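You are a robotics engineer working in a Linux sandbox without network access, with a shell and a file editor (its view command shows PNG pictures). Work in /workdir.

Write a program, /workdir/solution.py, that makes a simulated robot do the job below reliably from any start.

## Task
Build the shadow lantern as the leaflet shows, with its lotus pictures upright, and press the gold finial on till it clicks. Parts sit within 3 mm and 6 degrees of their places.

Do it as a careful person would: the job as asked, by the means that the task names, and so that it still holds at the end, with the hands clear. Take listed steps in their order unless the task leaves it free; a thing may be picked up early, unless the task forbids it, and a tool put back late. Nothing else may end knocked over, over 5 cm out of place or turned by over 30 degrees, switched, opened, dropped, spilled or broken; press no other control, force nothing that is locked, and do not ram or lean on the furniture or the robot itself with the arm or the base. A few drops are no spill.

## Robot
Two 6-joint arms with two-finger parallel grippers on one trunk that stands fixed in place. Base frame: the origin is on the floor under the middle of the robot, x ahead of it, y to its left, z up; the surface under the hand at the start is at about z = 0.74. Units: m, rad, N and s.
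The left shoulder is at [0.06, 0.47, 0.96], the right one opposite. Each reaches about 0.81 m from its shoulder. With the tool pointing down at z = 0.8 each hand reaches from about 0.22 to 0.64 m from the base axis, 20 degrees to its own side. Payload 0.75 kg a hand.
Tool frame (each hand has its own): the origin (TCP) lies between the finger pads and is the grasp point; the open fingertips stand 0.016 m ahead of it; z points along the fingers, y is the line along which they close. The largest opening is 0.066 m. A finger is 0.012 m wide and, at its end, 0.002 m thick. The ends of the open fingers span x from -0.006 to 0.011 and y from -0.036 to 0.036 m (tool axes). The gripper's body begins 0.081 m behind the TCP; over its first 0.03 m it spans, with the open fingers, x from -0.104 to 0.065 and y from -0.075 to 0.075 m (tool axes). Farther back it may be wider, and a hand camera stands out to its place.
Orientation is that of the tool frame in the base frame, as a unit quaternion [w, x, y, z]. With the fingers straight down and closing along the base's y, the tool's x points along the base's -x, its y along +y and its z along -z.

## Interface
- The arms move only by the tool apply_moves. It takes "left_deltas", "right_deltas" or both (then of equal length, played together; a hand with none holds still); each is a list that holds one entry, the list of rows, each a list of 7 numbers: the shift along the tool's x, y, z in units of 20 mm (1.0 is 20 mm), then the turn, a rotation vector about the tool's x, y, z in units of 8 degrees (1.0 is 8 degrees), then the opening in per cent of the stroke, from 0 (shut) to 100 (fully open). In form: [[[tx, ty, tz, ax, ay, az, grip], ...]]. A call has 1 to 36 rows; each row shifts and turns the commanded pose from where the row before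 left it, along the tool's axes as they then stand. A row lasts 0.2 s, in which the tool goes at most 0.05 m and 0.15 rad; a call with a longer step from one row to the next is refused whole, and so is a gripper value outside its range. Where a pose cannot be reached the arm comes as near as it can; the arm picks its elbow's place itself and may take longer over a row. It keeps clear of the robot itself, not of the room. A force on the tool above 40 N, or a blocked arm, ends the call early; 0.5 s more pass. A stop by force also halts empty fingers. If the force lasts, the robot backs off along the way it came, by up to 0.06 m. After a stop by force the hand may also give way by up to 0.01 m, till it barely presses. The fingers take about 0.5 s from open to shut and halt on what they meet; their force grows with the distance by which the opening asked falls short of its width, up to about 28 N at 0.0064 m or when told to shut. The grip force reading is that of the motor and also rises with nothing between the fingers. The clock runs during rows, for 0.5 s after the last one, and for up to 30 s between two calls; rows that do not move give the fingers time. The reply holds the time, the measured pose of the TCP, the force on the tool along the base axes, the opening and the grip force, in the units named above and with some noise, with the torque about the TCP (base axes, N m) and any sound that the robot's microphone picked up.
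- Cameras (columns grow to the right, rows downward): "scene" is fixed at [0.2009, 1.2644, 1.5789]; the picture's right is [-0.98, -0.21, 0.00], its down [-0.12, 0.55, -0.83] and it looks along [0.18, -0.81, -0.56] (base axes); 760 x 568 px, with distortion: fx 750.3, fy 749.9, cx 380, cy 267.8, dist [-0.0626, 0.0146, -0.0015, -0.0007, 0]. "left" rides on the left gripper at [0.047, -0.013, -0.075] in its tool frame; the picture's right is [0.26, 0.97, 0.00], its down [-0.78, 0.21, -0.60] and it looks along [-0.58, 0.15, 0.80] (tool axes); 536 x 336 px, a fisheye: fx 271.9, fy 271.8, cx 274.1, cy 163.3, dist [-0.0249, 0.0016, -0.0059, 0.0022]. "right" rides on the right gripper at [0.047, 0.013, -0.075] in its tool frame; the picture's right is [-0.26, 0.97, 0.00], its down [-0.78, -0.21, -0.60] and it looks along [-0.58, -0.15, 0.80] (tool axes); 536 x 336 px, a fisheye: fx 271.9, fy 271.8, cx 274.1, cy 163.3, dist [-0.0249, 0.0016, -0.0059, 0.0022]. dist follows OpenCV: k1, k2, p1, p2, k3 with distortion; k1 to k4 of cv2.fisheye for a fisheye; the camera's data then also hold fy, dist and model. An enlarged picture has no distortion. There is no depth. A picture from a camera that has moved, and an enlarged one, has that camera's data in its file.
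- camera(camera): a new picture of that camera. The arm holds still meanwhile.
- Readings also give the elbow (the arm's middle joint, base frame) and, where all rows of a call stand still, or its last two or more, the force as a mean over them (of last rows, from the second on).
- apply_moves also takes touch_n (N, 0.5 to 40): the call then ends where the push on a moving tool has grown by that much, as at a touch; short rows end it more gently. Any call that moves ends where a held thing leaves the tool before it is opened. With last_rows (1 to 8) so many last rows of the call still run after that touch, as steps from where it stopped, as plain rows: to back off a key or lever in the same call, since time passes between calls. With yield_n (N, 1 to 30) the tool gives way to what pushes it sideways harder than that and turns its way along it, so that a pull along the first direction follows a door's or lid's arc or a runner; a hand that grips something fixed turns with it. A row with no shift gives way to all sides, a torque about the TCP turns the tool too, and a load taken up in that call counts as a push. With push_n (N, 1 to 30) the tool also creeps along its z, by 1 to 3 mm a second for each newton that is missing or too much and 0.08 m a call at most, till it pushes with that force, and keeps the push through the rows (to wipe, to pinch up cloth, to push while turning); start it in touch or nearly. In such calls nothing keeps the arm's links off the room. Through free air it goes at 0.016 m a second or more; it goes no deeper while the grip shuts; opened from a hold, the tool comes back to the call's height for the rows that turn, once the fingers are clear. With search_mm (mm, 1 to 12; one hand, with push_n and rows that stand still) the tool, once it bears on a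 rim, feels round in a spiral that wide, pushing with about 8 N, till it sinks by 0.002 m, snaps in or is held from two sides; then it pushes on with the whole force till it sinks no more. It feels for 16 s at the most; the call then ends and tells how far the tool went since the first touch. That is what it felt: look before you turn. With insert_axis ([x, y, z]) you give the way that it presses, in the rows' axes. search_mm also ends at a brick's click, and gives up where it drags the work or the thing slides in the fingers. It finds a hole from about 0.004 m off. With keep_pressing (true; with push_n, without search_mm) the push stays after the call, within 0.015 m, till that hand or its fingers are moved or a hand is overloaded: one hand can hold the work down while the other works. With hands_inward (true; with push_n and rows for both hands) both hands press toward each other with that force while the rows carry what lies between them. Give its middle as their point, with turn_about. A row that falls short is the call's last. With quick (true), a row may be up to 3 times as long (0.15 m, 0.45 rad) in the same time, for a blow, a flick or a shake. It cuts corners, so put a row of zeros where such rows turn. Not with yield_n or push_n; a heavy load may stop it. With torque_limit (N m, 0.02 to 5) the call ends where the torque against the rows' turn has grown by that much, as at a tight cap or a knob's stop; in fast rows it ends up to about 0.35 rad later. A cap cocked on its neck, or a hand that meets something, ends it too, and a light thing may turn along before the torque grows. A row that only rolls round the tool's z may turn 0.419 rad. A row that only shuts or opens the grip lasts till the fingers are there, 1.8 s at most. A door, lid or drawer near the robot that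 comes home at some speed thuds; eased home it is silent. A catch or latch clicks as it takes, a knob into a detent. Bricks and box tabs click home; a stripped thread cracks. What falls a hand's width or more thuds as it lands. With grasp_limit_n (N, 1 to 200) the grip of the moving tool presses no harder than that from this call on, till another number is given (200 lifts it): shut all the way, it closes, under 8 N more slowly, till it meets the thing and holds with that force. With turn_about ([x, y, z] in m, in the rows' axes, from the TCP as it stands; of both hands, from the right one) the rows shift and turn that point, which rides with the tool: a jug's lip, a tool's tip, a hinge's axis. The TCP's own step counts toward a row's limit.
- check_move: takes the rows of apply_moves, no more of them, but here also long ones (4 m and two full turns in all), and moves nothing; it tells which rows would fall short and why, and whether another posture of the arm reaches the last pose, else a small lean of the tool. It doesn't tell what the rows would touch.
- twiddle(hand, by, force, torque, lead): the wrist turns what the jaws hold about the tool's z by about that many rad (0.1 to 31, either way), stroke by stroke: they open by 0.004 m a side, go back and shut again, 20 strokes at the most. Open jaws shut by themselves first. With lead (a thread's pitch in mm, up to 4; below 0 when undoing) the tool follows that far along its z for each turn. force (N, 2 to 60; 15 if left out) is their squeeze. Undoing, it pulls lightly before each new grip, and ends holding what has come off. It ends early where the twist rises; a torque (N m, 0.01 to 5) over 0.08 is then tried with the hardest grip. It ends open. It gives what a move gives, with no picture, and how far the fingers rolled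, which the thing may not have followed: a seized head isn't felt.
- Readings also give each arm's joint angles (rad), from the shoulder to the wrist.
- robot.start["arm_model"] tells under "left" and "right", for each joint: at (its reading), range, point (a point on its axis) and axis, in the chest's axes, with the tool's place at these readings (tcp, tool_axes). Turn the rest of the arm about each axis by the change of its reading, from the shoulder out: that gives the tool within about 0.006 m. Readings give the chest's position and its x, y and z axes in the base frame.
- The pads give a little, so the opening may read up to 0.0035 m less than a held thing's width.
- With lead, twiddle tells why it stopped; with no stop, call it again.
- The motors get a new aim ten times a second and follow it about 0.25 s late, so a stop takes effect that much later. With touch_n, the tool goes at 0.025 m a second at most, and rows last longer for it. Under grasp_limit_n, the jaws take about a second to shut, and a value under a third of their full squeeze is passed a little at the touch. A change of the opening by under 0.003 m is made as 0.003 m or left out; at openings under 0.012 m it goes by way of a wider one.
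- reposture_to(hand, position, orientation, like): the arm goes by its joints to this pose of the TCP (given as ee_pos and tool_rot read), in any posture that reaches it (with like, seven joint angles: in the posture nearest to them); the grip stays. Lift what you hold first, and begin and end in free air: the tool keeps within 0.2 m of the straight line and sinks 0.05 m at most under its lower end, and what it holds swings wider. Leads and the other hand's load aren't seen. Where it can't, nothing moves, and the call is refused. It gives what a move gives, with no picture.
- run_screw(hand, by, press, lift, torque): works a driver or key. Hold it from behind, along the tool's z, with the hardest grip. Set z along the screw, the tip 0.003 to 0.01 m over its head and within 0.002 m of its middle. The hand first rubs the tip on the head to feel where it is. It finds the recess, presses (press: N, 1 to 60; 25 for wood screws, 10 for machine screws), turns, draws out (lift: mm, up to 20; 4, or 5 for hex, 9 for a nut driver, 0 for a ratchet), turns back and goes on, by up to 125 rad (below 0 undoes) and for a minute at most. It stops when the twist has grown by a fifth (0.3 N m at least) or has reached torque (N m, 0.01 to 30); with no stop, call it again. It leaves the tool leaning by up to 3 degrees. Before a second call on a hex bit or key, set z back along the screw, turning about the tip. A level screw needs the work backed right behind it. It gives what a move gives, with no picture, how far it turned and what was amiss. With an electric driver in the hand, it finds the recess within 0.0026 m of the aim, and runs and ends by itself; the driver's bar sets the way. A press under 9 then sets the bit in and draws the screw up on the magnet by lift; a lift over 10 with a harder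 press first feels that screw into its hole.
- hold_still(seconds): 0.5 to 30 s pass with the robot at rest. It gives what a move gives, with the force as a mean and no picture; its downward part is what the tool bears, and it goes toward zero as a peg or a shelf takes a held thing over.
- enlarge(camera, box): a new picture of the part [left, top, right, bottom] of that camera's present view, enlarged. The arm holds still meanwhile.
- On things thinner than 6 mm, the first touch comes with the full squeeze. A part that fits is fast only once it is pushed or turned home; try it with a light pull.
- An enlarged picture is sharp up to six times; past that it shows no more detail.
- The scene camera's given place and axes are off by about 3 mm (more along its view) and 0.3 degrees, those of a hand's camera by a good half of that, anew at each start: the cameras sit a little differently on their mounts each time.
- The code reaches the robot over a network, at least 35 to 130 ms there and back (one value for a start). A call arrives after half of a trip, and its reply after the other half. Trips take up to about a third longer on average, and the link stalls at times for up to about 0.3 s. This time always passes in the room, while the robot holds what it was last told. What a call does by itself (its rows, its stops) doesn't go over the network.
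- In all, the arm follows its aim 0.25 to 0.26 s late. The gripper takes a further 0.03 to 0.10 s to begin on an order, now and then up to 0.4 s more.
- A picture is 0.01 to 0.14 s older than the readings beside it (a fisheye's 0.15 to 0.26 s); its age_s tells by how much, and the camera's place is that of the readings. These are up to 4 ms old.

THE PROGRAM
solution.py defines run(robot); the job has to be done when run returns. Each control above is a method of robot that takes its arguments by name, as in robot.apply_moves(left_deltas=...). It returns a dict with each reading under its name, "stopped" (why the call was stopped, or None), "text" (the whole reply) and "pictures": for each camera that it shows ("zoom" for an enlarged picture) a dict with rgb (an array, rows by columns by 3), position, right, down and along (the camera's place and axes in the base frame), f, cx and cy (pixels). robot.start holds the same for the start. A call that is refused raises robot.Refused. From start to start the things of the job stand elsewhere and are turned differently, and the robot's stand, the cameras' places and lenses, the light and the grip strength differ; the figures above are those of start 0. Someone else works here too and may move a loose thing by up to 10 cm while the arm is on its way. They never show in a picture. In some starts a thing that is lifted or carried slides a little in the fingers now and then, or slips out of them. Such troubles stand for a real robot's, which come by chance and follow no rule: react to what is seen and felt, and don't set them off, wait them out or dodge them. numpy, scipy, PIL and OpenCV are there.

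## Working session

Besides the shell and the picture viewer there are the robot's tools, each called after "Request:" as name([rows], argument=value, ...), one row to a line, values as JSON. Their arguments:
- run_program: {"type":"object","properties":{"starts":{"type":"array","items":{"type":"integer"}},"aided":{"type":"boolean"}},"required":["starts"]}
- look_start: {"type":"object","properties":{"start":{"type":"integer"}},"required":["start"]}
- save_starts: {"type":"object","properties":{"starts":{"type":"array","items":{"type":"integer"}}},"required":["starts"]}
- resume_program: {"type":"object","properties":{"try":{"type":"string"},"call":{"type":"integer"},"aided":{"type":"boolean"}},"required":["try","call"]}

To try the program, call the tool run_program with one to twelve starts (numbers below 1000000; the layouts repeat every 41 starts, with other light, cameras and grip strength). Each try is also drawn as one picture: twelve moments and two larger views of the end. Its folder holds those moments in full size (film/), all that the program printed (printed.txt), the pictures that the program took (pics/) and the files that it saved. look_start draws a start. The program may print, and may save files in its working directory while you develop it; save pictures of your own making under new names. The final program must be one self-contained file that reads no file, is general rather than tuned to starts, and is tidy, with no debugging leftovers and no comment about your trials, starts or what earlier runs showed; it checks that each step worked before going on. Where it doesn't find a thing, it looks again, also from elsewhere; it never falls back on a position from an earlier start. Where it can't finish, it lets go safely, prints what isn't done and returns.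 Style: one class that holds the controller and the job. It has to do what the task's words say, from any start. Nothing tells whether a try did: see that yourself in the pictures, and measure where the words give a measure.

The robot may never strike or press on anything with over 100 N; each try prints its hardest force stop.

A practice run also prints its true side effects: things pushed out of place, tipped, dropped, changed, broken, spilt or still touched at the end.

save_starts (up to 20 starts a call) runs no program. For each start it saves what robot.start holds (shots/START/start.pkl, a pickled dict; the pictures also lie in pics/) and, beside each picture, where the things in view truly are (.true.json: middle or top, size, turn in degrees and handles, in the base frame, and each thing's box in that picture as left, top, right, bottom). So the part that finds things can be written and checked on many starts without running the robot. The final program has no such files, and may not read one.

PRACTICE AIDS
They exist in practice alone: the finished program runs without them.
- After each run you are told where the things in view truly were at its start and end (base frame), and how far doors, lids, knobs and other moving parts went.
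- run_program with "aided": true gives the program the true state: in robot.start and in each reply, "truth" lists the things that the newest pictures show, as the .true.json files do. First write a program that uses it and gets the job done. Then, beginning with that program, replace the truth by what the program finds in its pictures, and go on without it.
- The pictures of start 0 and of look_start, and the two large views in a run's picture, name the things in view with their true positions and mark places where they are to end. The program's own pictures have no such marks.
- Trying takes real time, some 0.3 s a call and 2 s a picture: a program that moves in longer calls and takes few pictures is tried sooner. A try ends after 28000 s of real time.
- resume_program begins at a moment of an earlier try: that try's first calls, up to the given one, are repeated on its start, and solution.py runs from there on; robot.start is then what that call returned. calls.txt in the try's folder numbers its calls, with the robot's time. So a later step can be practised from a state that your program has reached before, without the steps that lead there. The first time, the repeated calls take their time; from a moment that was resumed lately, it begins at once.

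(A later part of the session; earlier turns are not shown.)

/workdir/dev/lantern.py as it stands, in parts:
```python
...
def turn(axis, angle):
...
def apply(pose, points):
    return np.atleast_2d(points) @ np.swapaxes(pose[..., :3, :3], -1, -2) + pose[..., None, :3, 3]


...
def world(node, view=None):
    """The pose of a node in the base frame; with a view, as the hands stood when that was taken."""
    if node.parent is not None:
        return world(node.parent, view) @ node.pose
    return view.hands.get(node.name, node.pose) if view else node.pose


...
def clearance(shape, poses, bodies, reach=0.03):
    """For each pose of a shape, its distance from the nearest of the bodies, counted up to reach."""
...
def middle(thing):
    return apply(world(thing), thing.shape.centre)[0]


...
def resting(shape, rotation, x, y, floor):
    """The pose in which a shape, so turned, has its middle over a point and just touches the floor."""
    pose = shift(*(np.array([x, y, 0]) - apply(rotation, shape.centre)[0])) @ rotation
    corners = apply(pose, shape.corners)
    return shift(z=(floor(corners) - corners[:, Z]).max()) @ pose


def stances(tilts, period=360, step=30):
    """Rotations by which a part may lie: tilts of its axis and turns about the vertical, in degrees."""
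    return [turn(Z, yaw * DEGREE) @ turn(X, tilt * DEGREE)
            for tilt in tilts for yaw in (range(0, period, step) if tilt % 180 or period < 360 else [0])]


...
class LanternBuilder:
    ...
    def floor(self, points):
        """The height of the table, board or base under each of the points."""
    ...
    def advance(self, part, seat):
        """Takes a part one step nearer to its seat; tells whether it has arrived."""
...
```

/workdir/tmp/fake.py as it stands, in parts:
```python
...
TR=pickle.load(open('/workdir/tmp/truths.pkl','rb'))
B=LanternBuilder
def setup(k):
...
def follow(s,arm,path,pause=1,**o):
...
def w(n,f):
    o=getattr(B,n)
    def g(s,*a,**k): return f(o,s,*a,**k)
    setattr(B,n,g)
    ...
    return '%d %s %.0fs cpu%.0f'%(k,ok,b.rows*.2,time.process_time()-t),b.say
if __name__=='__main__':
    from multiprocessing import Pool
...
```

```bash
cd /workdir && grep -h "MOVED" runs/03[2-9]*/log.txt runs/040*/log.txt 2>/dev/null | head -5; for f in runs/03[2-9]*/log.txt runs/040*/log.txt; do n=$(grep -c MOVED $f); if [ $n -gt 0 ]; then echo "$f: $(grep MOVED $f | head -3 | tr '\n' ';' | cut -c1-260)"; fi; done; cat tmp/sum.sh; cat dev/hooks.py | head -120
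```

```text
  416 #183     MOVED lantern panel board [-7.  1.  0.] -1.0
  471 #210     MOVED lantern panel board [ 4. -1.  0.] -1.0
  474 #211     MOVED lantern panel board [10. -6.  0.] -2.0
  481 #213     MOVED lantern panel board [ 4. -1.  0.] -1.0
  489 #216     MOVED lantern panel board [4. 0. 0.] -1.0
runs/032_start3/log.txt:   416 #183     MOVED lantern panel board [-7.  1.  0.] -1.0;
runs/032_start6/log.txt:   471 #210     MOVED lantern panel board [ 4. -1.  0.] -1.0;  474 #211     MOVED lantern panel board [10. -6.  0.] -2.0;  481 #213     MOVED lantern panel board [ 4. -1.  0.] -1.0;
runs/033_start13/log.txt:  1711 #697    MOVED lantern base [-4.  6.  0.] -1.0;
runs/033_start14/log.txt:  1899 #775     MOVED lantern panel board [-6.  7.  0.] -1.0; 1907 #779     MOVED lantern base [39. 22.  0.] 8.0;
runs/033_start15/log.txt:   392 #137     MOVED lantern base [-4.  5.  0.] -2.0;  447 #159    MOVED lantern panel board [-33.  -2.   0.] 0.0;
runs/033_start18/log.txt:   441 #157    MOVED lantern panel board [-32.  -6.   0.] 0.0;
runs/033_start6/log.txt:   782 #313      MOVED lantern base [ 2. -4.  0.] 0.0;
runs/033_start7/log.txt:  1389 #547    MOVED lantern base [-4. -1.  0.] 0.0;
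runs/037_start20/log.txt:  1896 #585    MOVED lantern base [-1. -4.  0.] -1.0;
#!/bin/sh
# sum.sh RUN : short summary of each start's log
for d in /workdir/runs/$1_start*; do echo "== $(basename $d)"; grep -E "PRINT|DROP|Error|END|TEXT|MOVED|check_seat" $d/log.txt | grep -v -E "  ! |None stops so far|raise |^Lookup" | awk '/check_seat/{printf "%s%s ",substr($4,1,2),($0~/ True /)?"":"-BAD@"$2; next}{printf "\n%s\n",substr($0,1,150)}' | grep -v '^$'; done
"""Development logging, wrapped round lantern.py without changing it."""
import functools, pickle, time, traceback, os
import numpy as np, cv2
import lantern as L
from lantern import world
np.set_printoptions(precision=1,suppress=True,linewidth=220)
LOG=open('log.txt' if '/runs/' in os.getcwd() else '/workdir/tmp/log.txt','a',buffering=1); T0=time.time(); DEPTH=[0]; STATE={'calls':0,'views':0,'robot_s':0}
def log(*a): print('%5.0f #%-3d'%(time.time()-T0,STATE['calls'])+' '*DEPTH[0],*a,file=LOG)
def brief(x):
    if isinstance(x,L.Record): return getattr(x,'name','rec')
    if isinstance(x,np.ndarray):
        if x.shape==(4,4): return 'T%s'%np.round(x[:3,3]*1e3,1)
        return str(np.round(x,2).tolist()) if x.size<=6 else 'a%s'%(x.shape,)
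    if isinstance(x,(list,tuple)): return '['+','.join(map(brief,x))+']' if len(x)<5 else 'list%d'%len(x)
    if isinstance(x,dict): return 'dict'
    if isinstance(x,float): return '%.3g'%x
    return str(x)[:40]
def wrap(name,after=None,enter=False):
    f=getattr(L.LanternBuilder,name,None)
    if f is None: return
    @functools.wraps(f)
    def g(self,*a,**k):
        t=time.process_time()
        if enter: log('>',name,*map(brief,a))
        DEPTH[0]+=1
        try: r=f(self,*a,**k)
        except Exception as e:
            DEPTH[0]-=1; log('!',name,type(e).__name__,e); raise
        DEPTH[0]-=1
        extra=after(self,r,*a,**k) if after else ''
        if extra is not None: log(name,*([] if enter else map(brief,a[:2])),'->',brief(r),extra,'cpu %.1f'%(time.process_time()-t) if time.process_time()-t>.5 else '')
        return r
    setattr(L.LanternBuilder,name,g)
SEEN={}
KNOWN=__import__('re').compile(r'(clock|(left|right)_[\w ]+|(left|right) joints allow.*|chest \w+|stops so far): ')
def watch(truth):
    for t in truth:
        if t['name']=='lantern base' or 'board' in t['name'] or 'leaflet' in t['name']:
            c=np.array(t['centre']); p=SEEN.setdefault(t['name'],(c,t['yaw']))
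            if np.abs(c-p[0]).max()>.0035 or abs(t['yaw']-p[1])>2.5: log('MOVED',t['name'],(c-p[0])*1e3,t['yaw']-p[1]); SEEN[t['name']]=(c,t['yaw'])
class Spy:
    def __init__(s,robot): s.robot=robot; s.start=robot.start; s.Refused=robot.Refused; s.truth=robot.start.get('truth')
    def __getattr__(s,n):
        def f(**k):
            t=time.time(); r=getattr(s.robot,n)(**k); STATE['calls']+=1; STATE['robot_s']+=time.time()-t
            s.clock=r.get('clock',getattr(s,'clock',0))
            if r.get('truth'): s.truth=r['truth']; watch(r['truth'])
            if n=='enlarge': s.picture=r['pictures']['zoom']; s.box=k['box']
            odd=[l for l in r['text'].split('\n') if not KNOWN.match(l)]
            if n not in('enlarge','camera') and (odd or r['stopped']): log('TEXT',n,r['stopped'],' | '.join(odd)[:600])
            return r
        return f
def light(t): return (t.name,L.world(t),None if t.parent is None else t.parent.name)
def after_snap(self,v,arm,*a):
    i=STATE['views']; STATE['views']+=1; v.name='v%d'%i; p=self.robot.picture
    os.makedirs('v',exist_ok=True); cv2.imwrite('v/%03d.png'%i,p['rgb'][...,::-1])
    pickle.dump(dict(f=p['f'],cx=p['cx'],cy=p['cy'],pose=v.pose,arm=arm.name,call=STATE['calls'],truth=self.robot.truth,things=[light(t) for t in self.things],
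        arms={a.name:dict(joints=a.joints,width=a.width,offsets=a.offsets,mount=a.mount,footing=a.footing) for a in self.arms}),open('v/%03d.pkl'%i,'wb'))
    return 'f %.0f'%p['f']
def after_follow(self,r,arm,path,*a,**k):
    MOVES.append((arm.name,arm.aim,arm.joints-arm.offsets,arm.rising,arm.offsets,np.array(path)[-6:],arm.load and arm.load.name,np.array(self.reply[arm.name+'_contact_force'])))
    e=L.difference(arm.pose,L.forward(arm,arm.wish))*1e3
    return 'dq %s e %s w %.1f F %s'%((arm.joints-arm.wish)*1e3*(2*arm.rising-1),e[:3],arm.width*1e3,np.array(self.reply[arm.name+'_contact_force']))+' '+''.join('-+'[i] for i in arm.rising)
MOVES=[]
def after_adjust(self,r,s):
    pickle.dump((s,[a.given.mount for a in self.arms],self.base.pose,self.robot.start.get('truth')),open('sight.pkl','wb'))
    return 'base %s yaw %.1f '%(self.base.pose[:3,3]*1e3,np.degrees(np.arctan2(*self.base.pose[[1,0],0])))+' '.join('%s %s %s'%(a.offsets*1e3,L.difference(a.mount,a.given.mount)*1e3,L.difference(a.footing,a.given.footing)*1e3) for a in self.arms)
def after_calibrate(self,r):
    b=[t for t in self.robot.truth or [] if t['name']=='lantern base']
    save(self)
    return 'TRUE %s'%[(t['centre'],t['yaw']) for t in b]
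wrap('enlarge',after_snap); wrap('follow',after_follow); wrap('adjust',after_adjust); wrap('calibrate',after_calibrate,True)
wrap('synchronise',lambda s,r,a:'aim-read %s'%((a.aim-a.joints+a.offsets)*1e3))
wrap('route',lambda s,r,*a,**k:None if r and len(r)==1 else '')
for n in('vantage','locate'): wrap(n)
wrap('overview',lambda s,r:'',True)
def pose_text(T): return '%s ax%s'%(np.round(T[:3,3]*1e3,1),np.round(np.degrees(T[:2,2]),1))
def true_text(self,part):
    c=L.middle(part); ts=[t for t in self.robot.truth or [] if part.name[:-2] in t['name'] and 'board' not in t['name']]
    if not ts: return ''
    t=min(ts,key=lambda t:L.length(t['centre']-c)); return 'mine-true %s tilt %d'%((c-t['centre'])*1e3,t['tilt'])
def seated_text(self,part):
    T=self.robot.truth or []; b=[t for t in T if t['name']=='lantern base']; c=L.middle(part); ts=[t for t in T if part.name[:-2] in t['name'] and 'board' not in t['name']]
    if not b or not ts: return ''
    t=min(ts,key=lambda t:L.length(t['centre']-c)); return 'TRUEREL%s'%((np.array(t['centre'])-[*b[0]['centre'][:2],.74])@L.turn(2,np.radians(b[0]['yaw']))[:3,:3]*1e3)
def overlay(v,things,scene):
    im=v.image[...,::-1].copy()
    for e in L.matches([v],things,scene,L.MM):
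        ok=(e.weights>.3)&(np.abs(e.offsets)<np.maximum(1,.4*L.MM*e.scale))
        for p,o,t in zip(e.pixels,ok,e.telling): cv2.circle(im,tuple(np.round(p*8).astype(int).tolist()),8,((0,255,0) if o else (255,0,255)) if t else ((255,255,0) if o else (128,0,128)),-1,cv2.LINE_AA,3)
    return im
_agree=L.agreement
def agreement(views,things,scene):
    r=_agree(views,things,scene); who=__import__('sys')._getframe(1).f_code.co_name
    if who not in('locate','find_board'): log(' agree',things[0].name,'%.2f'%r,[v.name for v in views])
    if who!='find_board':
        os.makedirs('o',exist_ok=True); key=(views[-1].name,things[0].name,who)
        if r>BEST.get(key,-1):
            BEST[key]=r; cv2.imwrite('o/%s_%s_%s.jpg'%(views[-1].name,things[0].name.replace(' ',''),who),np.hstack([overlay(v,things,scene) for v in views[:4]]))
    return r
BEST={}; L.agreement=agreement
def way_text(s,w,*a): return 'cost %.1f %s %s tool z %s'%(w.cost,w.arm.name,'hand' if w.seat is None else w.seat.name,np.round(w.tool[:3,2],2).tolist())
wrap('plan',way_text)
wrap('examine',lambda s,r,part,*a:pose_text(world(part))+' '+true_text(s,part))
wrap('relocate',lambda s,r,t:pose_text(t.pose)+' yaw %.1f'%np.degrees(np.arctan2(*t.pose[[1,0],0]))); wrap('gather_sightings')
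wrap('find_board',lambda s,r,v,k,*a:str([(t.name,pose_text(t.pose)) for t in s.things if t.name==k+' board'])); wrap('find_leaflet',lambda s,r,*a:s.things[-1].name+pose_text(s.things[-1].pose)); wrap('still_there'); wrap('lower'); wrap('will_be_hemmed_in'); wrap('is_screened'); wrap('pick_options',lambda s,r,*a:'%d holds %s'%(len(r.holds),r.costs.min((1,2))) if r.costs.min()>2 or len(r.holds)>100 else None)
wrap('grip',lambda s,r,arm,part:'w %.1f '%(arm.width*1e3)+pose_text(part.pose))
wrap('release',lambda s,r,arm:'w %.1f '%(arm.width*1e3))
def after_sight(s,r,arm,seat,*a):
    t='inhand '+pose_text(arm.load.pose)
    if seat: t+=' rel '+pose_text(L.inverse(L.world(seat))@L.world(arm.load))+' base '+pose_text(s.base.pose)[:20]+' yaw %.2f'%np.degrees(np.arctan2(*s.base.pose[[1,0],0]))
    return t+' '+true_text(s,arm.load)
wrap('sight_load',after_sight)
wrap('wiggle',lambda s,r,arm:'push %.1f'%arm.push); wrap('settle',lambda s,r,arm,tool,tol,point=np.zeros(3),*a:'miss %s'%((L.apply(arm.pose,point)-L.apply(tool,point)).mean(0)*1e3))
wrap('check_seat',lambda s,r,part,seat:'%s %s'%(seated_text(s,part),true_text(s,part)))
for n in('pick','place','hand_over','press','recover','draw_board','put_aside','search'): wrap(n,lambda *a:None,True)
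wrap('take_stock',lambda s,r:save(s) or '',True); wrap('install',lambda s,r,seat:save(s) or '',True)
wrap('inspect_posts',lambda *a:'',True)
_start=int(os.getcwd().split('start')[-1].split('_')[0]) if '/runs/' in os.getcwd() else 0
DROPS={2:['tea light 1','post 2'],3:['drum 1','finial 1'],4:['roof 1','post 4'],5:['panel 2']}.get(_start//41,[])
```

```bash
cd /workdir && sed -n 1,350p src/a_geometry.py | grep -n "^def \|^[A-Z_]* =" | head -100
```

```text
19:MM = 0.001
20:DEGREE = np.pi / 180
23:TABLE = 0.74
24:LAYER = TABLE + 0.065
25:OPEN = 66
30:def shift(x=0.0, y=0.0, z=0.0):
37:def turn(axis, angle):
46:def inverse(pose):
53:def apply(pose, points):
57:def nudged(pose, change):
65:def difference(pose, other):
71:def length(vectors):
75:def ramp(values, zero, one):
79:def disc(radius, step):
88:def block(width, depth, bottom, top, x=0, y=0):
92:def circle(radius, z, x=0, y=0, sides=24):
97:def lathe(*profile, sides=24):
101:def square(*profile):
105:def solid(corners, colour=None, spacing=6):
119:def bounded(item):
126:def rim(points, sunk):
137:def model(*solids, holes=(), marks=()):
147:def body(name, shape, pose=np.eye(4), parent=None):
151:def world(node, view=None):
158:def rides_on(node, carrier):
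162:def attach(node, parent):
167:CORNERS = [(55, 55), (55, -55), (-55, -55), (-55, 55)]
168:BASE = model(solid(block(155.4, 155.4, 0, 7.5), DARK), solid(block(147.8, 147.8, 7.5, 27.3), RED),
171:LIGHT = model(solid(lathe((14, 0), (15, 1), (15, 32.5), (14, 33.5)), WHITE),
173:DRUM = model(solid(lathe((29, 0), (29, 56)), WHITE), marks=[circle(28.1, 56)])
174:POST = model(solid(square((13.3, 0), (16, 1.4), (16, 138.6), (13.3, 140)), RED),
176:PANEL = model(solid(block(100.5, 3.6, 0, 118.3), WOOD),
179:ROOF = model(solid(block(148, 148, 0, 6), RED), solid(square((92, 6), (26, 30)), RED),
183:FINIAL = model(solid(lathe((9, 0), (9, 10.4), sides=20), GOLD),
185:LANTERN = model(solid(block(126, 126, 27, 147.5)), solid(block(148, 148, 147.5, 163)),
187:BOARD = model(solid(block(260, 300, 0, 10), WOOD))
188:POST_SLOTS = list(product((-90, -30, 30, 90), [105]))
189:POST_RACK = model(solid(block(215, 34, 10, 26, 0, 105)))
190:PANEL_SLOTS = list(product((-66, 66), (41, 111)))
191:PANEL_RACK = model(*[solid(block(80, 25, 10, 26, *xy)) for xy in PANEL_SLOTS])
192:LEAFLET = model(solid(np.vstack([block(420, 3, 0, 0, 0, -76), block(420, 3, 265, 265, 0, 76)]), WHITE),
194:PLATFORM = body("platform", model(solid(block(600, 1250, 600, 835, -130), spacing=3000)))
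195:FURNITURE = [body("table", model(solid(block(2000, 3000, 600, TABLE / MM, 500), spacing=3000))), PLATFORM,
198:UPPER_ARM = model(solid(block(130, 100, 0, 340, 25), spacing=25))
199:FOREARM = model(solid(block(80, 90, -40, 320), spacing=20))
200:PALM = [solid(block(64, 152, -108, -70, -6), spacing=8), solid(block(56, 60, -200, -108, -8), spacing=12),
205:def fingers(narrow, wide):
214:def gripper(narrow, wide):
220:def outside(item, points):
224:def distance(item, points, reach):
232:def clearance(shape, poses, bodies, reach=0.03):
250:def hidden(eye, points, bodies):
275:CRANK_ANGLE = np.arctan2(CRANK, UPPER)
276:LOWEST = np.array([-2.2, -1.5, 0.5, -2.95, 0.3, -2.95])
277:HIGHEST = np.array([2.2, 1.14, 2.6, 2.95, 2.0, 2.95])
278:HOME = np.array([0, -0.6, 1.85, 0, 1.6, 0])
279:FRICTION = np.array([6, 11, 8, 3, 3, 6]) * 1e-3
280:STIFFNESS = np.array([43, 265, 227, 78, 37, 10.4])
283:def links(arm, joints):
291:def forward(arm, joints):
295:def solve(arm, tool):
308:def strain(joints):
315:def sag(joints):
324:def yielding(arm, joints, point, forces):
330:def between(start, end):
335:def rows_needed(tools):
341:def paced(arm, start, end):
```

```bash
cd /workdir && sed -n 120,170p dev/hooks.py; grep -l "has been moved" runs/0[34]*/log.txt
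```

```text
DROPS={2:['tea light 1','post 2'],3:['drum 1','finial 1'],4:['roof 1','post 4'],5:['panel 2']}.get(_start//41,[])
_follow=L.LanternBuilder.follow
def follow(self,arm,path,*a,**k):
    if arm.load and arm.load.name in DROPS and len(path)>6 and __import__('sys')._getframe(1).f_code.co_name=='travel':
        DROPS.remove(arm.load.name); n=np.random.default_rng(_start+len(DROPS)).integers(1,len(path))
        _follow(self,arm,path[:n],0); log('DROP',arm.load.name,n,len(path),L.middle(arm.load)*1e3)
        self.robot.apply_moves(**{arm.name+'_deltas':[[[0]*6+[100]]*4+[[0]*6+[0]]*4]}); path=path[n:n+1]
    return _follow(self,arm,path,*a,**k)
L.LanternBuilder.follow=follow
_print=print
L.print=lambda *a:(log('PRINT',*a),_print(*a))
def run(robot,job=None):
    import glob
    spy=Spy(robot); clock=robot.start['clock']; go=job or L.LanternBuilder.run
    if clock>0:
        f=min(sorted(glob.glob('/workdir/runs/*_start%s/ck/*_*.pkl'%os.getcwd().split('start')[-1]))[::-1],key=lambda f:abs(float(f.split('_')[-1][:-4])-clock)); log('clock',clock); b=restore(f,spy); log('resumed',f); go=job or resumed
    else: b=L.LanternBuilder(spy)
    try: go(b)
    except Exception: log(traceback.format_exc()); print(traceback.format_exc()[-300:])
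    pickle.dump(MOVES,open('moves.pkl','wb'))
    log('END',STATE,'cpu %.0f'%time.process_time(),'rss',__import__('resource').getrusage(0).ru_maxrss//1000)
def resumed(b):
    if any(p not in b.things and p.pose is None for p in b.parts): b.take_stock()
    b.build()
    b.withdraw()

# checkpoints
def shared():
    m={}
    for k,v in vars(L).items():
        if isinstance(v,L.Record): m[k]=v
        elif isinstance(v,list) and v and isinstance(v[0],L.Record): m.update({'%s/%d'%(k,i):x for i,x in enumerate(v)})
        elif k=='KINDS': m.update({'K/'+n:x for n,x in v.items()})
    return m
def save(b,label=''):
    ids={id(v):k for k,v in shared().items()}
    class P(pickle.Pickler):
        def persistent_id(s,o): return ids.get(id(o))
    os.makedirs('ck',exist_ok=True)
    d={k:v for k,v in vars(b).items() if k not in('robot','reply')}; d['reply']={k:v for k,v in b.reply.items() if k!='pictures'}
    P(open('ck/%d_%.1f.pkl'%(STATE['calls'],b.robot.clock),'wb')).dump((d,dict(STATE),b.robot.truth)); log('CHECKPOINT',label)
def restore(f,robot):
    m=shared()
    class U(pickle.Unpickler):
        def persistent_load(s,k): return m[k]
    d,st,tr=U(open(f,'rb')).load(); b=L.LanternBuilder.__new__(L.LanternBuilder); b.__dict__.update(d); b.robot=robot
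    b.attempts=[]; b.reply=robot.start; b.note(robot.start)
    for a in b.arms: b.synchronise(a)
    STATE.update(st); robot.truth=tr
    return b
runs/032_start4/log.txt
runs/037_start23/log.txt
runs/040_start188/log.txt
runs/040_start230/log.txt
runs/040_start29/log.txt
```

```bash
cd /workdir && sed -n 1,30p src/a_geometry.py; sed -n 215,347p src/a_geometry.py
```

```text
"""Builds the shadow lantern with two arms, guided by the two hand cameras.

The arms are first calibrated on pictures of the lantern base and the table is surveyed. Each part is then
found by fitting a model to its edges, picked up, passed on where one grasp cannot do both ends of the trip,
lined up over its seat while the other hand watches, lowered, and checked.
"""
import re
from functools import lru_cache, partial
from itertools import product
from types import SimpleNamespace as Record

import cv2
import numpy as np
from scipy.optimize import least_squares
from scipy.sparse.csgraph import dijkstra
from scipy.spatial import ConvexHull
from scipy.spatial.transform import Rotation

MM = 0.001
DEGREE = np.pi / 180
X, Y, Z = range(3)
RED, WOOD, WHITE, GOLD, DARK = range(5)
TABLE = 0.74
LAYER = TABLE + 0.065
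OPEN = 66


# Poses: 4 x 4 matrices, singly or in batches.

def shift(x=0.0, y=0.0, z=0.0):
    return model(*fingers(narrow, wide).solids, *PALM)


# Distances and lines of sight.

def outside(item, points):
    return np.maximum(item.low - points, points - item.high).max(-1)


def distance(item, points, reach):
    """For each row of points, how near it comes to a solid (negative inside), counted up to reach."""
    gaps = np.minimum(outside(item, points), reach)
    near = gaps < reach
    gaps[near] = np.maximum(gaps[near], (points[near] @ item.planes[:, :3].T + item.planes[:, 3]).max(1))
    return np.minimum(gaps.min(1), reach)


def clearance(shape, poses, bodies, reach=0.03):
    """For each pose of a shape, its distance from the nearest of the bodies, counted up to reach."""
    gaps = np.full(len(poses), reach)
    for other in bodies:
        local = inverse(world(other)) @ poses
        close = np.flatnonzero(outside(other.shape, apply(local, shape.centre)[:, 0]) < shape.radius + reach)
        for own in shape.solids if len(close) else ():
            corners = apply(local[close], own.corners)
            low, high = corners.min(1), corners.max(1)
            for item in other.shape.solids:
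                near = close[(np.maximum(item.low - high, low - item.high).max(1) < gaps[close]) & (gaps[close] > 0)]
                if len(near):
                    there = distance(item, apply(local[near], own.points), reach)
                    back = distance(own, apply(inverse(local[near]), item.points), reach)
                    gaps[near] = np.minimum(gaps[near], np.minimum(there, back))
    return gaps


def hidden(eye, points, bodies):
    """Which of the points the bodies hide from the eye."""
    covered = np.zeros(len(points), bool)
    for other in bodies:
        local = inverse(world(other))
        start = apply(local, eye)[0]
        rays = apply(local, points) - start
        squares = (rays * rays).sum(1)

        def passing(item):
            along = np.clip(rays @ (item.centre - start) / squares, 0, 1)
            return np.flatnonzero(~covered & (length(start + rays * along[:, None] - item.centre) < item.radius))

        for item in other.shape.solids if len(passing(other.shape)) else ():
            near = passing(item)
            slopes = rays[near] @ item.planes[:, :3].T
            steps = -(item.planes @ np.append(start, 1) + 1e-4) / np.where(np.abs(slopes) < 1e-12, 1e-12, slopes)
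            covered[near] = (np.where(slopes < 0, steps, 0).max(1, initial=0)
                             < np.where(slopes >= 0, steps, 1).min(1, initial=1))
    return covered


# Kinematics. Joint angles are signed so that both arms share them; the wrist is always bent the same way.

UPPER, CRANK, HAND = 0.3, 0.06, 0.2
CRANK_ANGLE = np.arctan2(CRANK, UPPER)
LOWEST = np.array([-2.2, -1.5, 0.5, -2.95, 0.3, -2.95])
HIGHEST = np.array([2.2, 1.14, 2.6, 2.95, 2.0, 2.95])
HOME = np.array([0, -0.6, 1.85, 0, 1.6, 0])
FRICTION = np.array([6, 11, 8, 3, 3, 6]) * 1e-3
STIFFNESS = np.array([43, 265, 227, 78, 37, 10.4])


def links(arm, joints):
    """The poses of the upper arm, the forearm and the tool."""
    q = np.moveaxis(joints, -1, 0)
    upper = arm.footing @ turn(Z, q[0]) @ turn(Y, q[1])
    fore = upper @ shift(CRANK, 0, UPPER) @ turn(Y, q[2]) @ turn(Z, q[3])
    return upper, fore, fore @ shift(z=UPPER) @ turn(Y, q[4]) @ turn(Z, q[5]) @ shift(z=HAND)


def forward(arm, joints):
    return links(arm, joints)[2]


def solve(arm, tool):
    """The joint angles for a pose of the tool; out of reach, those of the stretched arm."""
    tool = inverse(arm.footing) @ tool
    x, y, z = np.moveaxis(tool[..., :3, 3] - HAND * tool[..., :3, Z], -1, 0)
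    upper = np.hypot(CRANK, UPPER)
    bend = np.arccos(np.clip((x * x + y * y + z * z - upper ** 2 - UPPER ** 2) / (2 * upper * UPPER), -1, 1))
    waist = np.arctan2(y, x)
    lean = np.arctan2(np.hypot(x, y), z) - np.arctan2(UPPER * np.sin(bend), upper + UPPER * np.cos(bend))
    rest = turn(Y, -lean - bend) @ turn(Z, -waist) @ tool
    return np.stack([waist, lean - CRANK_ANGLE, bend + CRANK_ANGLE, np.arctan2(rest[..., Y, Z], rest[..., X, Z]),
                     np.arccos(np.clip(rest[..., Z, Z], -1, 1)), np.arctan2(rest[..., Z, Y], -rest[..., Z, X])], -1)


def strain(joints):
    """How awkward a posture is: infinite beyond the working range, growing towards its ends."""
    room = np.minimum(joints - LOWEST, HIGHEST - joints)
    cost = ramp(room, 0.35, 0) ** 2 @ [1, 1, 2, 1, 2, 1] + 0.15 * np.abs(joints[..., [3, 5]]).sum(-1)
    return np.where(room.min(-1) > 0, cost, np.inf)


def sag(joints):
    """How far the arm's weight turns each joint beyond its aim."""
    angles = joints[1] + CRANK_ANGLE, joints[1] + joints[2], joints[3], joints[4]
    (upper, slope, roll, wrist), (_, level, straight, ahead) = np.sin(angles), np.cos(angles)
    elbow = 9 * slope + 2.6 * (slope * ahead + level * straight * wrist)
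    return 1e-3 * np.array([0, 21 * upper + 0.9 * elbow, elbow, -9 * slope * roll * wrist,
                            4.4 * (level * wrist + slope * straight * ahead), 0])


def yielding(arm, joints, point, forces):
    """For each force, the change of the joints' aims by which a point of the tool pushes with it."""
    places = apply(forward(arm, joints + 1e-4 * np.eye(7, 6, -1)), point)[:, 0]
    return forces @ (places[1:] - places[0]).T / 1e-4 / STIFFNESS


def between(start, end):
    """Closely spaced postures on the straight way from start to end."""
    return np.linspace(start, end, int((np.abs(end - start) * [1, 1, 1, 0.5, 0.5, 0.3]).max() / 0.025) + 2)


def rows_needed(tools):
    """How many rows each step between the poses takes at full speed."""
    steps = difference(tools[1:], tools[:-1])
    return np.maximum(length(steps[:, :3]) / 0.046, length(steps[:, 3:]) / 0.14)


def paced(arm, start, end):
    """One posture a row on the straight way from start to end, starting and stopping gently."""
    postures = between(start, end)
    times = np.append(0, np.cumsum(rows_needed(forward(arm, postures))))
    progress = np.cumsum([0.4, *np.ones(int(times[-1] * 1.05)), 0.45, 0.15, 0])
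    shares = np.interp(progress / progress[-1] * times[-1], times, np.linspace(0, 1, len(times)))
    return start + np.outer(shares, end - start)
```

```bash
cd /workdir && for f in runs/032_start4 runs/037_start23 runs/040_start188 runs/040_start29; do echo == $f; grep -E "examine|has been moved|DROP" $f/log.txt | grep -B1 -A3 "PRINT.*has been moved" | cut -c1-170 | head -8; done; ls runs/040_start20; grep -E "examine .*False" runs/03[2-9]*/log.txt runs/040*/log.txt | cut -c1-190 | head -30
```

```text
== runs/032_start4
 1593 #635  ! pick RuntimeError the roof 1 has been moved
 1593 #635  PRINT Trying again, since the roof 1 has been moved.
 1617 #647  examine roof 1 list5 -> False [321.3 273.7 749.3] ax[ 0.1 -0.1] mine-true [-12.7  24.6  -0.2] tilt 0 cpu 0.6
 1639 #657   examine roof 1 list15 -> True [334.4 246.3 749.7] ax[-0.  -0.2] mine-true [ 0.4 -2.8  0.2] tilt 0 cpu 0.8
 1816 #720  examine finial 1 list5 -> True [457.6 201.9 761.1] ax[-46.   34.2] mine-true [ 0.9 -3.9 -0.1] tilt 90 cpu 1.3
== runs/037_start23
  508 #172  ! pick RuntimeError the tea light 2 has been moved
  508 #172  PRINT Trying again, since the tea light 2 has been moved.
  539 #186  examine tea light 2 list5 -> False [338.  -80.7 750.3] ax[-0.4  0.4] mine-true [70.9 24.5  0.8] tilt 0 cpu 0.8
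  565 #196   examine tea light 2 list25 -> True [ 264.1 -105.   750.4] ax[-0.2 -0.1] mine-true [-2.9 -0.   0.9] tilt 0 cpu 1.3
  690 #241  examine drum 1 list5 -> True [ 373.1 -276.3  750.4] ax[ 0.2 -0.1] mine-true [-4.8 -1.3  0.4] tilt 0 cpu 0.8
== runs/040_start188
  403 #141  ! pick RuntimeError the tea light 1 has been moved
  403 #141  PRINT Trying again, since the tea light 1 has been moved.
  433 #156  examine tea light 1 list5 -> False [ 406.2 -385.7  750.7] ax[ 0.4 -0.2] mine-true [-35.7 -62.8   1.2] tilt 0 cpu 0.8
  456 #166   examine tea light 1 list25 -> True [ 444.2 -322.4  750.4] ax[-0.5 -0.7] mine-true [2.  0.3 0.9] tilt 0 cpu 1.5
  555 #207  examine drum 1 list5 -> True [ 327.4 -321.   750.3] ax[-0.1  0.1] mine-true [1.4 1.1 0.3] tilt 0 cpu 0.7
== runs/040_start29
 1963 #670  ! pick RuntimeError the finial 1 has been moved
 1963 #670  PRINT Trying again, since the finial 1 has been moved.
 2008 #685  examine finial 1 list5 -> False [334.6 239.8 759.9] ax[ 34.3 -45.9] mine-true [-11.3  79.1  -0.2] tilt 85 cpu 1.1
 2035 #695   examine finial 1 list25 -> True [367.3 164.  758.2] ax[-35.5 -44.9] mine-true [ 0.8  3.7 -1. ] tilt 85 cpu 1.9
calls.txt
ck
film
film.png
log.txt
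moves.pkl
o
pics
printed.txt
sight.pkl
solution.py
v
runs/032_start3/log.txt:  461 #201  examine drum 1 list5 -> False [ 523.1 -319.3  747.4] ax[11.5 -0.1] mine-true [ 6.8 23.7  5.8] tilt 90 cpu 0.6
runs/032_start3/log.txt:  482 #211   examine drum 1 list25 -> False [ 434. -364.  750.] ax[0. 0.] mine-true [-88. -21.   9.] tilt 90 cpu 1.1
runs/032_start3/log.txt:  491 #215   examine drum 1 list25 -> False [ 446. -272.  750.] ax[0. 0.] mine-true [-76.  71.   9.] tilt 90 cpu 1.1
runs/032_start3/log.txt:  501 #219   examine drum 1 list25 -> False [ 362. -312.  750.] ax[0. 0.] mine-true [-160.   31.    9.] tilt 90 cpu 1.2
runs/032_start3/log.txt:  559 #255    examine drum 1 list25 -> False [ 434. -324.  750.] ax[0. 0.] mine-true [-88.  19.   9.] tilt 90 cpu 1.1
runs/032_start3/log.txt:  570 #259    examine drum 1 list25 -> False [ 434. -228.  750.] ax[0. 0.] mine-true [-88. 115.   9.] tilt 90 cpu 1.2
runs/032_start3/log.txt:  584 #263    examine drum 1 list25 -> False [ 438. -372.  750.] ax[0. 0.] mine-true [-84. -29.   9.] tilt 90 cpu 1.3
runs/032_start3/log.txt:  645 #299    examine drum 1 list25 -> False [ 430. -328.  750.] ax[0. 0.] mine-true [-92.  15.   9.] tilt 90 cpu 1.1
runs/032_start3/log.txt:  657 #303    examine drum 1 list25 -> False [ 434. -228.  750.] ax[0. 0.] mine-true [-88. 115.   9.] tilt 90 cpu 1.2
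runs/032_start3/log.txt:  672 #307    examine drum 1 list25 -> False [ 442. -372.  750.] ax[0. 0.] mine-true [-80. -29.   9.] tilt 90 cpu 1.6
runs/032_start3/log.txt:  734 #343    examine drum 1 list25 -> False [ 430. -328.  750.] ax[0. 0.] mine-true [-92.  15.   9.] tilt 90 cpu 1.2
runs/032_start3/log.txt:  746 #347    examine drum 1 list25 -> False [ 434. -220.  750.] ax[0. 0.] mine-true [-88. 123.   9.] tilt 90 cpu 1.4
runs/032_start3/log.txt:  757 #351    examine drum 1 list25 -> False [ 358. -324.  750.] ax[0. 0.] mine-true [-164.   19.    9.] tilt 90 cpu 1.4
runs/032_start3/log.txt:  819 #387    examine drum 1 list25 -> False [ 434. -316.  750.] ax[0. 0.] mine-true [-88.  27.   9.] tilt 90 cpu 1.3
runs/032_start3/log.txt:  832 #391    examine drum 1 list25 -> False [ 362. -352.  750.] ax[0. 0.] mine-true [-160.   -9.    9.] tilt 90 cpu 1.2
runs/032_start3/log.txt:  842 #395    examine drum 1 list25 -> False [ 434. -364.  750.] ax[0. 0.] mine-true [-88. -21.   9.] tilt 90 cpu 1.3
runs/032_start4/log.txt: 1617 #647  examine roof 1 list5 -> False [321.3 273.7 749.3] ax[ 0.1 -0.1] mine-true [-12.7  24.6  -0.2] tilt 0 cpu 0.6
runs/032_start5/log.txt:  196 #91   examine tea light 2 list25 -> False [718. 344. 740.] ax[0. 0.] mine-true [510.  286.   -0.5] tilt 0 cpu 3.3
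runs/032_start5/log.txt:  207 #96   examine tea light 2 list25 -> False [ 602. -484.  740.] ax[0. 0.] mine-true [ 351.  -227.    -9.5] tilt 0 cpu 1.1
runs/032_start5/log.txt:  225 #104  examine tea light 2 list25 -> False [ 750. -488.  740.] ax[0. 0.] mine-true [ 499.  -231.    -9.5] tilt 0 cpu 3.2
runs/032_start6/log.txt:  514 #229  examine drum 1 list5 -> False [266.   28.5 746.7] ax[-11.5   9.8] mine-true [10.4 -7.7  5.7] tilt 90 cpu 0.6
runs/032_start6/log.txt:  537 #240   examine drum 1 list25 -> False [ 214. -200.  740.] ax[0. 0.] mine-true [ -36. -241.    0.] tilt 90 cpu 1.0
runs/032_start6/log.txt:  546 #244   examine drum 1 list25 -> False [ 214. -152.  740.] ax[0. 0.] mine-true [ -36. -193.    0.] tilt 90 cpu 0.9
runs/032_start6/log.txt:  554 #248   examine drum 1 list25 -> False [ 218. -104.  740.] ax[0. 0.] mine-true [ -32. -145.    0.] tilt 90 cpu 1.0
runs/032_start6/log.txt:  621 #284    examine drum 1 list25 -> False [546. -68. 750.] ax[0. 0.] mine-true [ 296. -109.   10.] tilt 90 cpu 1.2
runs/032_start6/log.txt:  633 #288    examine drum 1 list25 -> False [470. -72. 750.] ax[0. 0.] mine-true [ 220. -113.   10.] tilt 90 cpu 1.1
runs/032_start6/log.txt:  645 #292    examine drum 1 list25 -> False [ 478. -196.  750.] ax[0. 0.] mine-true [ 228. -237.   10.] tilt 90 cpu 1.1
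runs/032_start6/log.txt:  718 #330    examine drum 1 list25 -> False [546. -68. 750.] ax[0. 0.] mine-true [ 296. -109.   10.] tilt 90 cpu 1.2
runs/032_start6/log.txt:  731 #335    examine drum 1 list25 -> False [470. -64. 750.] ax[0. 0.] mine-true [ 220. -105.   10.] tilt 90 cpu 1.2
runs/032_start6/log.txt:  742 #339    examine drum 1 list25 -> False [ 474. -196.  750.] ax[0. 0.] mine-true [ 224. -237.   10.] tilt 90 cpu 1.2
```

```bash
mkdir -p /workdir/tmp && cd /workdir/tmp && cat > mc.py <<'EOF'
from fake import *
B.look_round=lambda s,*a:[0]; B.sight_load=lambda *a:True
def reach(o,s,arm,q): s.follow(arm,[q])
w('reach',reach)
ORDER=list(KINDS)
def stage(b,kind):
    """put all earlier parts in their seats"""
    for seat in b.seats:
        if ORDER.index(seat.name)<ORDER.index(kind):
            p=[p for p in b.parts if p.kind is seat.kind and p not in [s.part for s in b.seats]][0]
            p.pose,p.parent,seat.part=seat.pose,b.base,p
    if kind=='finial': b.seats[-1].ready=True
def moved(b,part,rng):
    others=[t for t in b.things if t is not part and t.shape is not BOARD]+[PLATFORM]
    for _ in range(200):
        r,a=rng.uniform(.03,.1),rng.uniform(0,7); c=middle(part); x,y=c[0]+r*np.cos(a),c[1]+r*np.sin(a)
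        R=np.eye(4); R[:3,:3]=world(part)[:3,:3]
        if part.shape is not FINIAL: R=stances([0 if R[2,2]>.8 else 90])[0] if part.shape is not ROOF else turn(Z,np.arctan2(R[1,0],R[0,0]))
        R=turn(Z,rng.uniform(-.3,.3) if R[2,2]>.8 else rng.uniform(0,7))@R
        P=resting(part.shape,R,x,y,b.floor)
        if np.ptp(b.floor(apply(P,part.shape.corners)))==0 and clearance(part.shape,P[None],others,.04)[0]>.012: return P
def trial(a):
    k,kind,seed=a; rng=np.random.default_rng([k,seed,ORDER.index(kind)]); b=setup(k)
    ps=[p for p in b.parts if p.kind is KINDS[kind]]
    if not ps: return None
    stage(b,kind); part=ps[seed%len(ps)]; P=moved(b,part,rng)
    if P is None: return None
    part.pose=P; seat=[s for s in b.seats if s.name==kind][seed//2%len(ps)]; b.cur=part
    near=[(t.name,round(clearance(part.shape,P[None],[t],.1)[0]*1e3)) for t in b.things+[PLATFORM] if t is not part and t.shape is not BOARD and clearance(part.shape,P[None],[t],.1)[0]<.06]
    info='%s %s ax%s %s'%(a,(middle(part)*1e3).round(),P[:3,2].round(1),near)
    try:
        for _ in range(4):
            if b.advance(part,seat): break
        else: return kind,'LOOP',info,b.say
    except (RuntimeError,LookupError) as e: return kind,'FAIL '+str(e)[:30],info,b.say
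    return kind,'ok',info,b.say
if __name__=='__main__':
    from multiprocessing import Pool
    import collections
    kinds=[ORDER[int(c)] for c in sys.argv[1]]; n=int(sys.argv[2]); C=collections.Counter()
    for r in Pool(2).imap(trial,[(k,kind,s) for kind in kinds for k in TR for s in range(n)]):
        if r:
            C[r[0],r[1][:4]]+=1
            if r[1]!='ok': print(r[1],r[2],' '.join(r[3][-4:]),flush=True)
    print(C)
EOF
time OMP_NUM_THREADS=1 python3 mc.py 0145 4 2>&1 | tail -70
```

```text
FAIL there is no way to bring the t (9, 'tea light', 0) [611. -19. 764.] ax[0. 0. 1.] [('base', 31), ('panel 3', 41), ('panel rack', 50)] | tea l
FAIL there is no way to bring the t (12, 'tea light', 3) [ 598. -144.  755.] ax[-0.5 -0.9  0. ] [('leaflet', 34)] | tea l Rt5.3
FAIL there is no way to bring the t (18, 'tea light', 3) [586. -42. 764.] ax[0. 0. 1.] [('panel 3', 34), ('panel rack', 28), ('leaflet', 29)] | tea l
FAIL there is no way to bring the d (2, 'drum', 0) [ 719. -190.  768.] ax[0. 0. 1.] [('leaflet', 12)] | drum 
FAIL there is no way to bring the d (2, 'drum', 1) [ 741. -196.  768.] ax[0. 0. 1.] [('leaflet', 18)] | drum 
FAIL there is no way to bring the d (2, 'drum', 2) [ 748. -190.  768.] ax[0. 0. 1.] [('leaflet', 12)] | drum 
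FAIL there is no way to bring the d (7, 'drum', 1) [ 644. -340.  768.] ax[0. 0. 1.] [('panel 3', 54), ('panel 4', 49)] | drum 
FAIL there is no way to bring the f (1, 'finial', 3) [281.  15. 751.] ax[0.9 0.5 0. ] [('base', 16), ('post 2', 50), ('post 3', 31), ('panel 1', 37), ('panel 3', 44), ('panel 4', 58)] | finia
FAIL there is no way to bring the f (5, 'finial', 0) [244. 145. 751.] ax[0.8 0.6 0. ] [('base', 32), ('post 3', 47), ('panel 1', 53), ('panel 3', 60), ('platform', 55)] | finia
FAIL there is no way to bring the f (20, 'finial', 1) [232.  61. 751.] ax[ 1.  -0.1  0. ] [('base', 19), ('post 3', 34), ('panel 1', 40), ('panel 3', 47), ('platform', 45)] | finia
FAIL there is no way to bring the f (20, 'finial', 2) [209.  -0. 751.] ax[-0.6  0.8  0. ] [('base', 36), ('post 2', 49), ('panel 1', 51), ('platform', 26)] | finia
FAIL there is no way to bring the f (21, 'finial', 1) [545. 124. 751.] ax[ 0.3 -0.9  0. ] [('base', 39), ('post 4', 58), ('leaflet', 21)] | finia
FAIL there is no way to bring the f (23, 'finial', 1) [386. 217. 751.] ax[-0.8 -0.5  0. ] [('base', 19), ('post 3', 41), ('post 4', 36), ('panel 1', 51), ('panel 2', 48), ('panel 3', 40), ('tea light 1', 55)] | finia
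Counter({('tea light', 'ok'): 113, ('drum', 'ok'): 112, ('finial', 'ok'): 110, ('roof', 'ok'): 108, ('finial', 'FAIL'): 6, ('drum', 'FAIL'): 4, ('tea light', 'FAIL'): 3})
real	4m19.182s
user	6m33.245s
sys	0m2.729s
```

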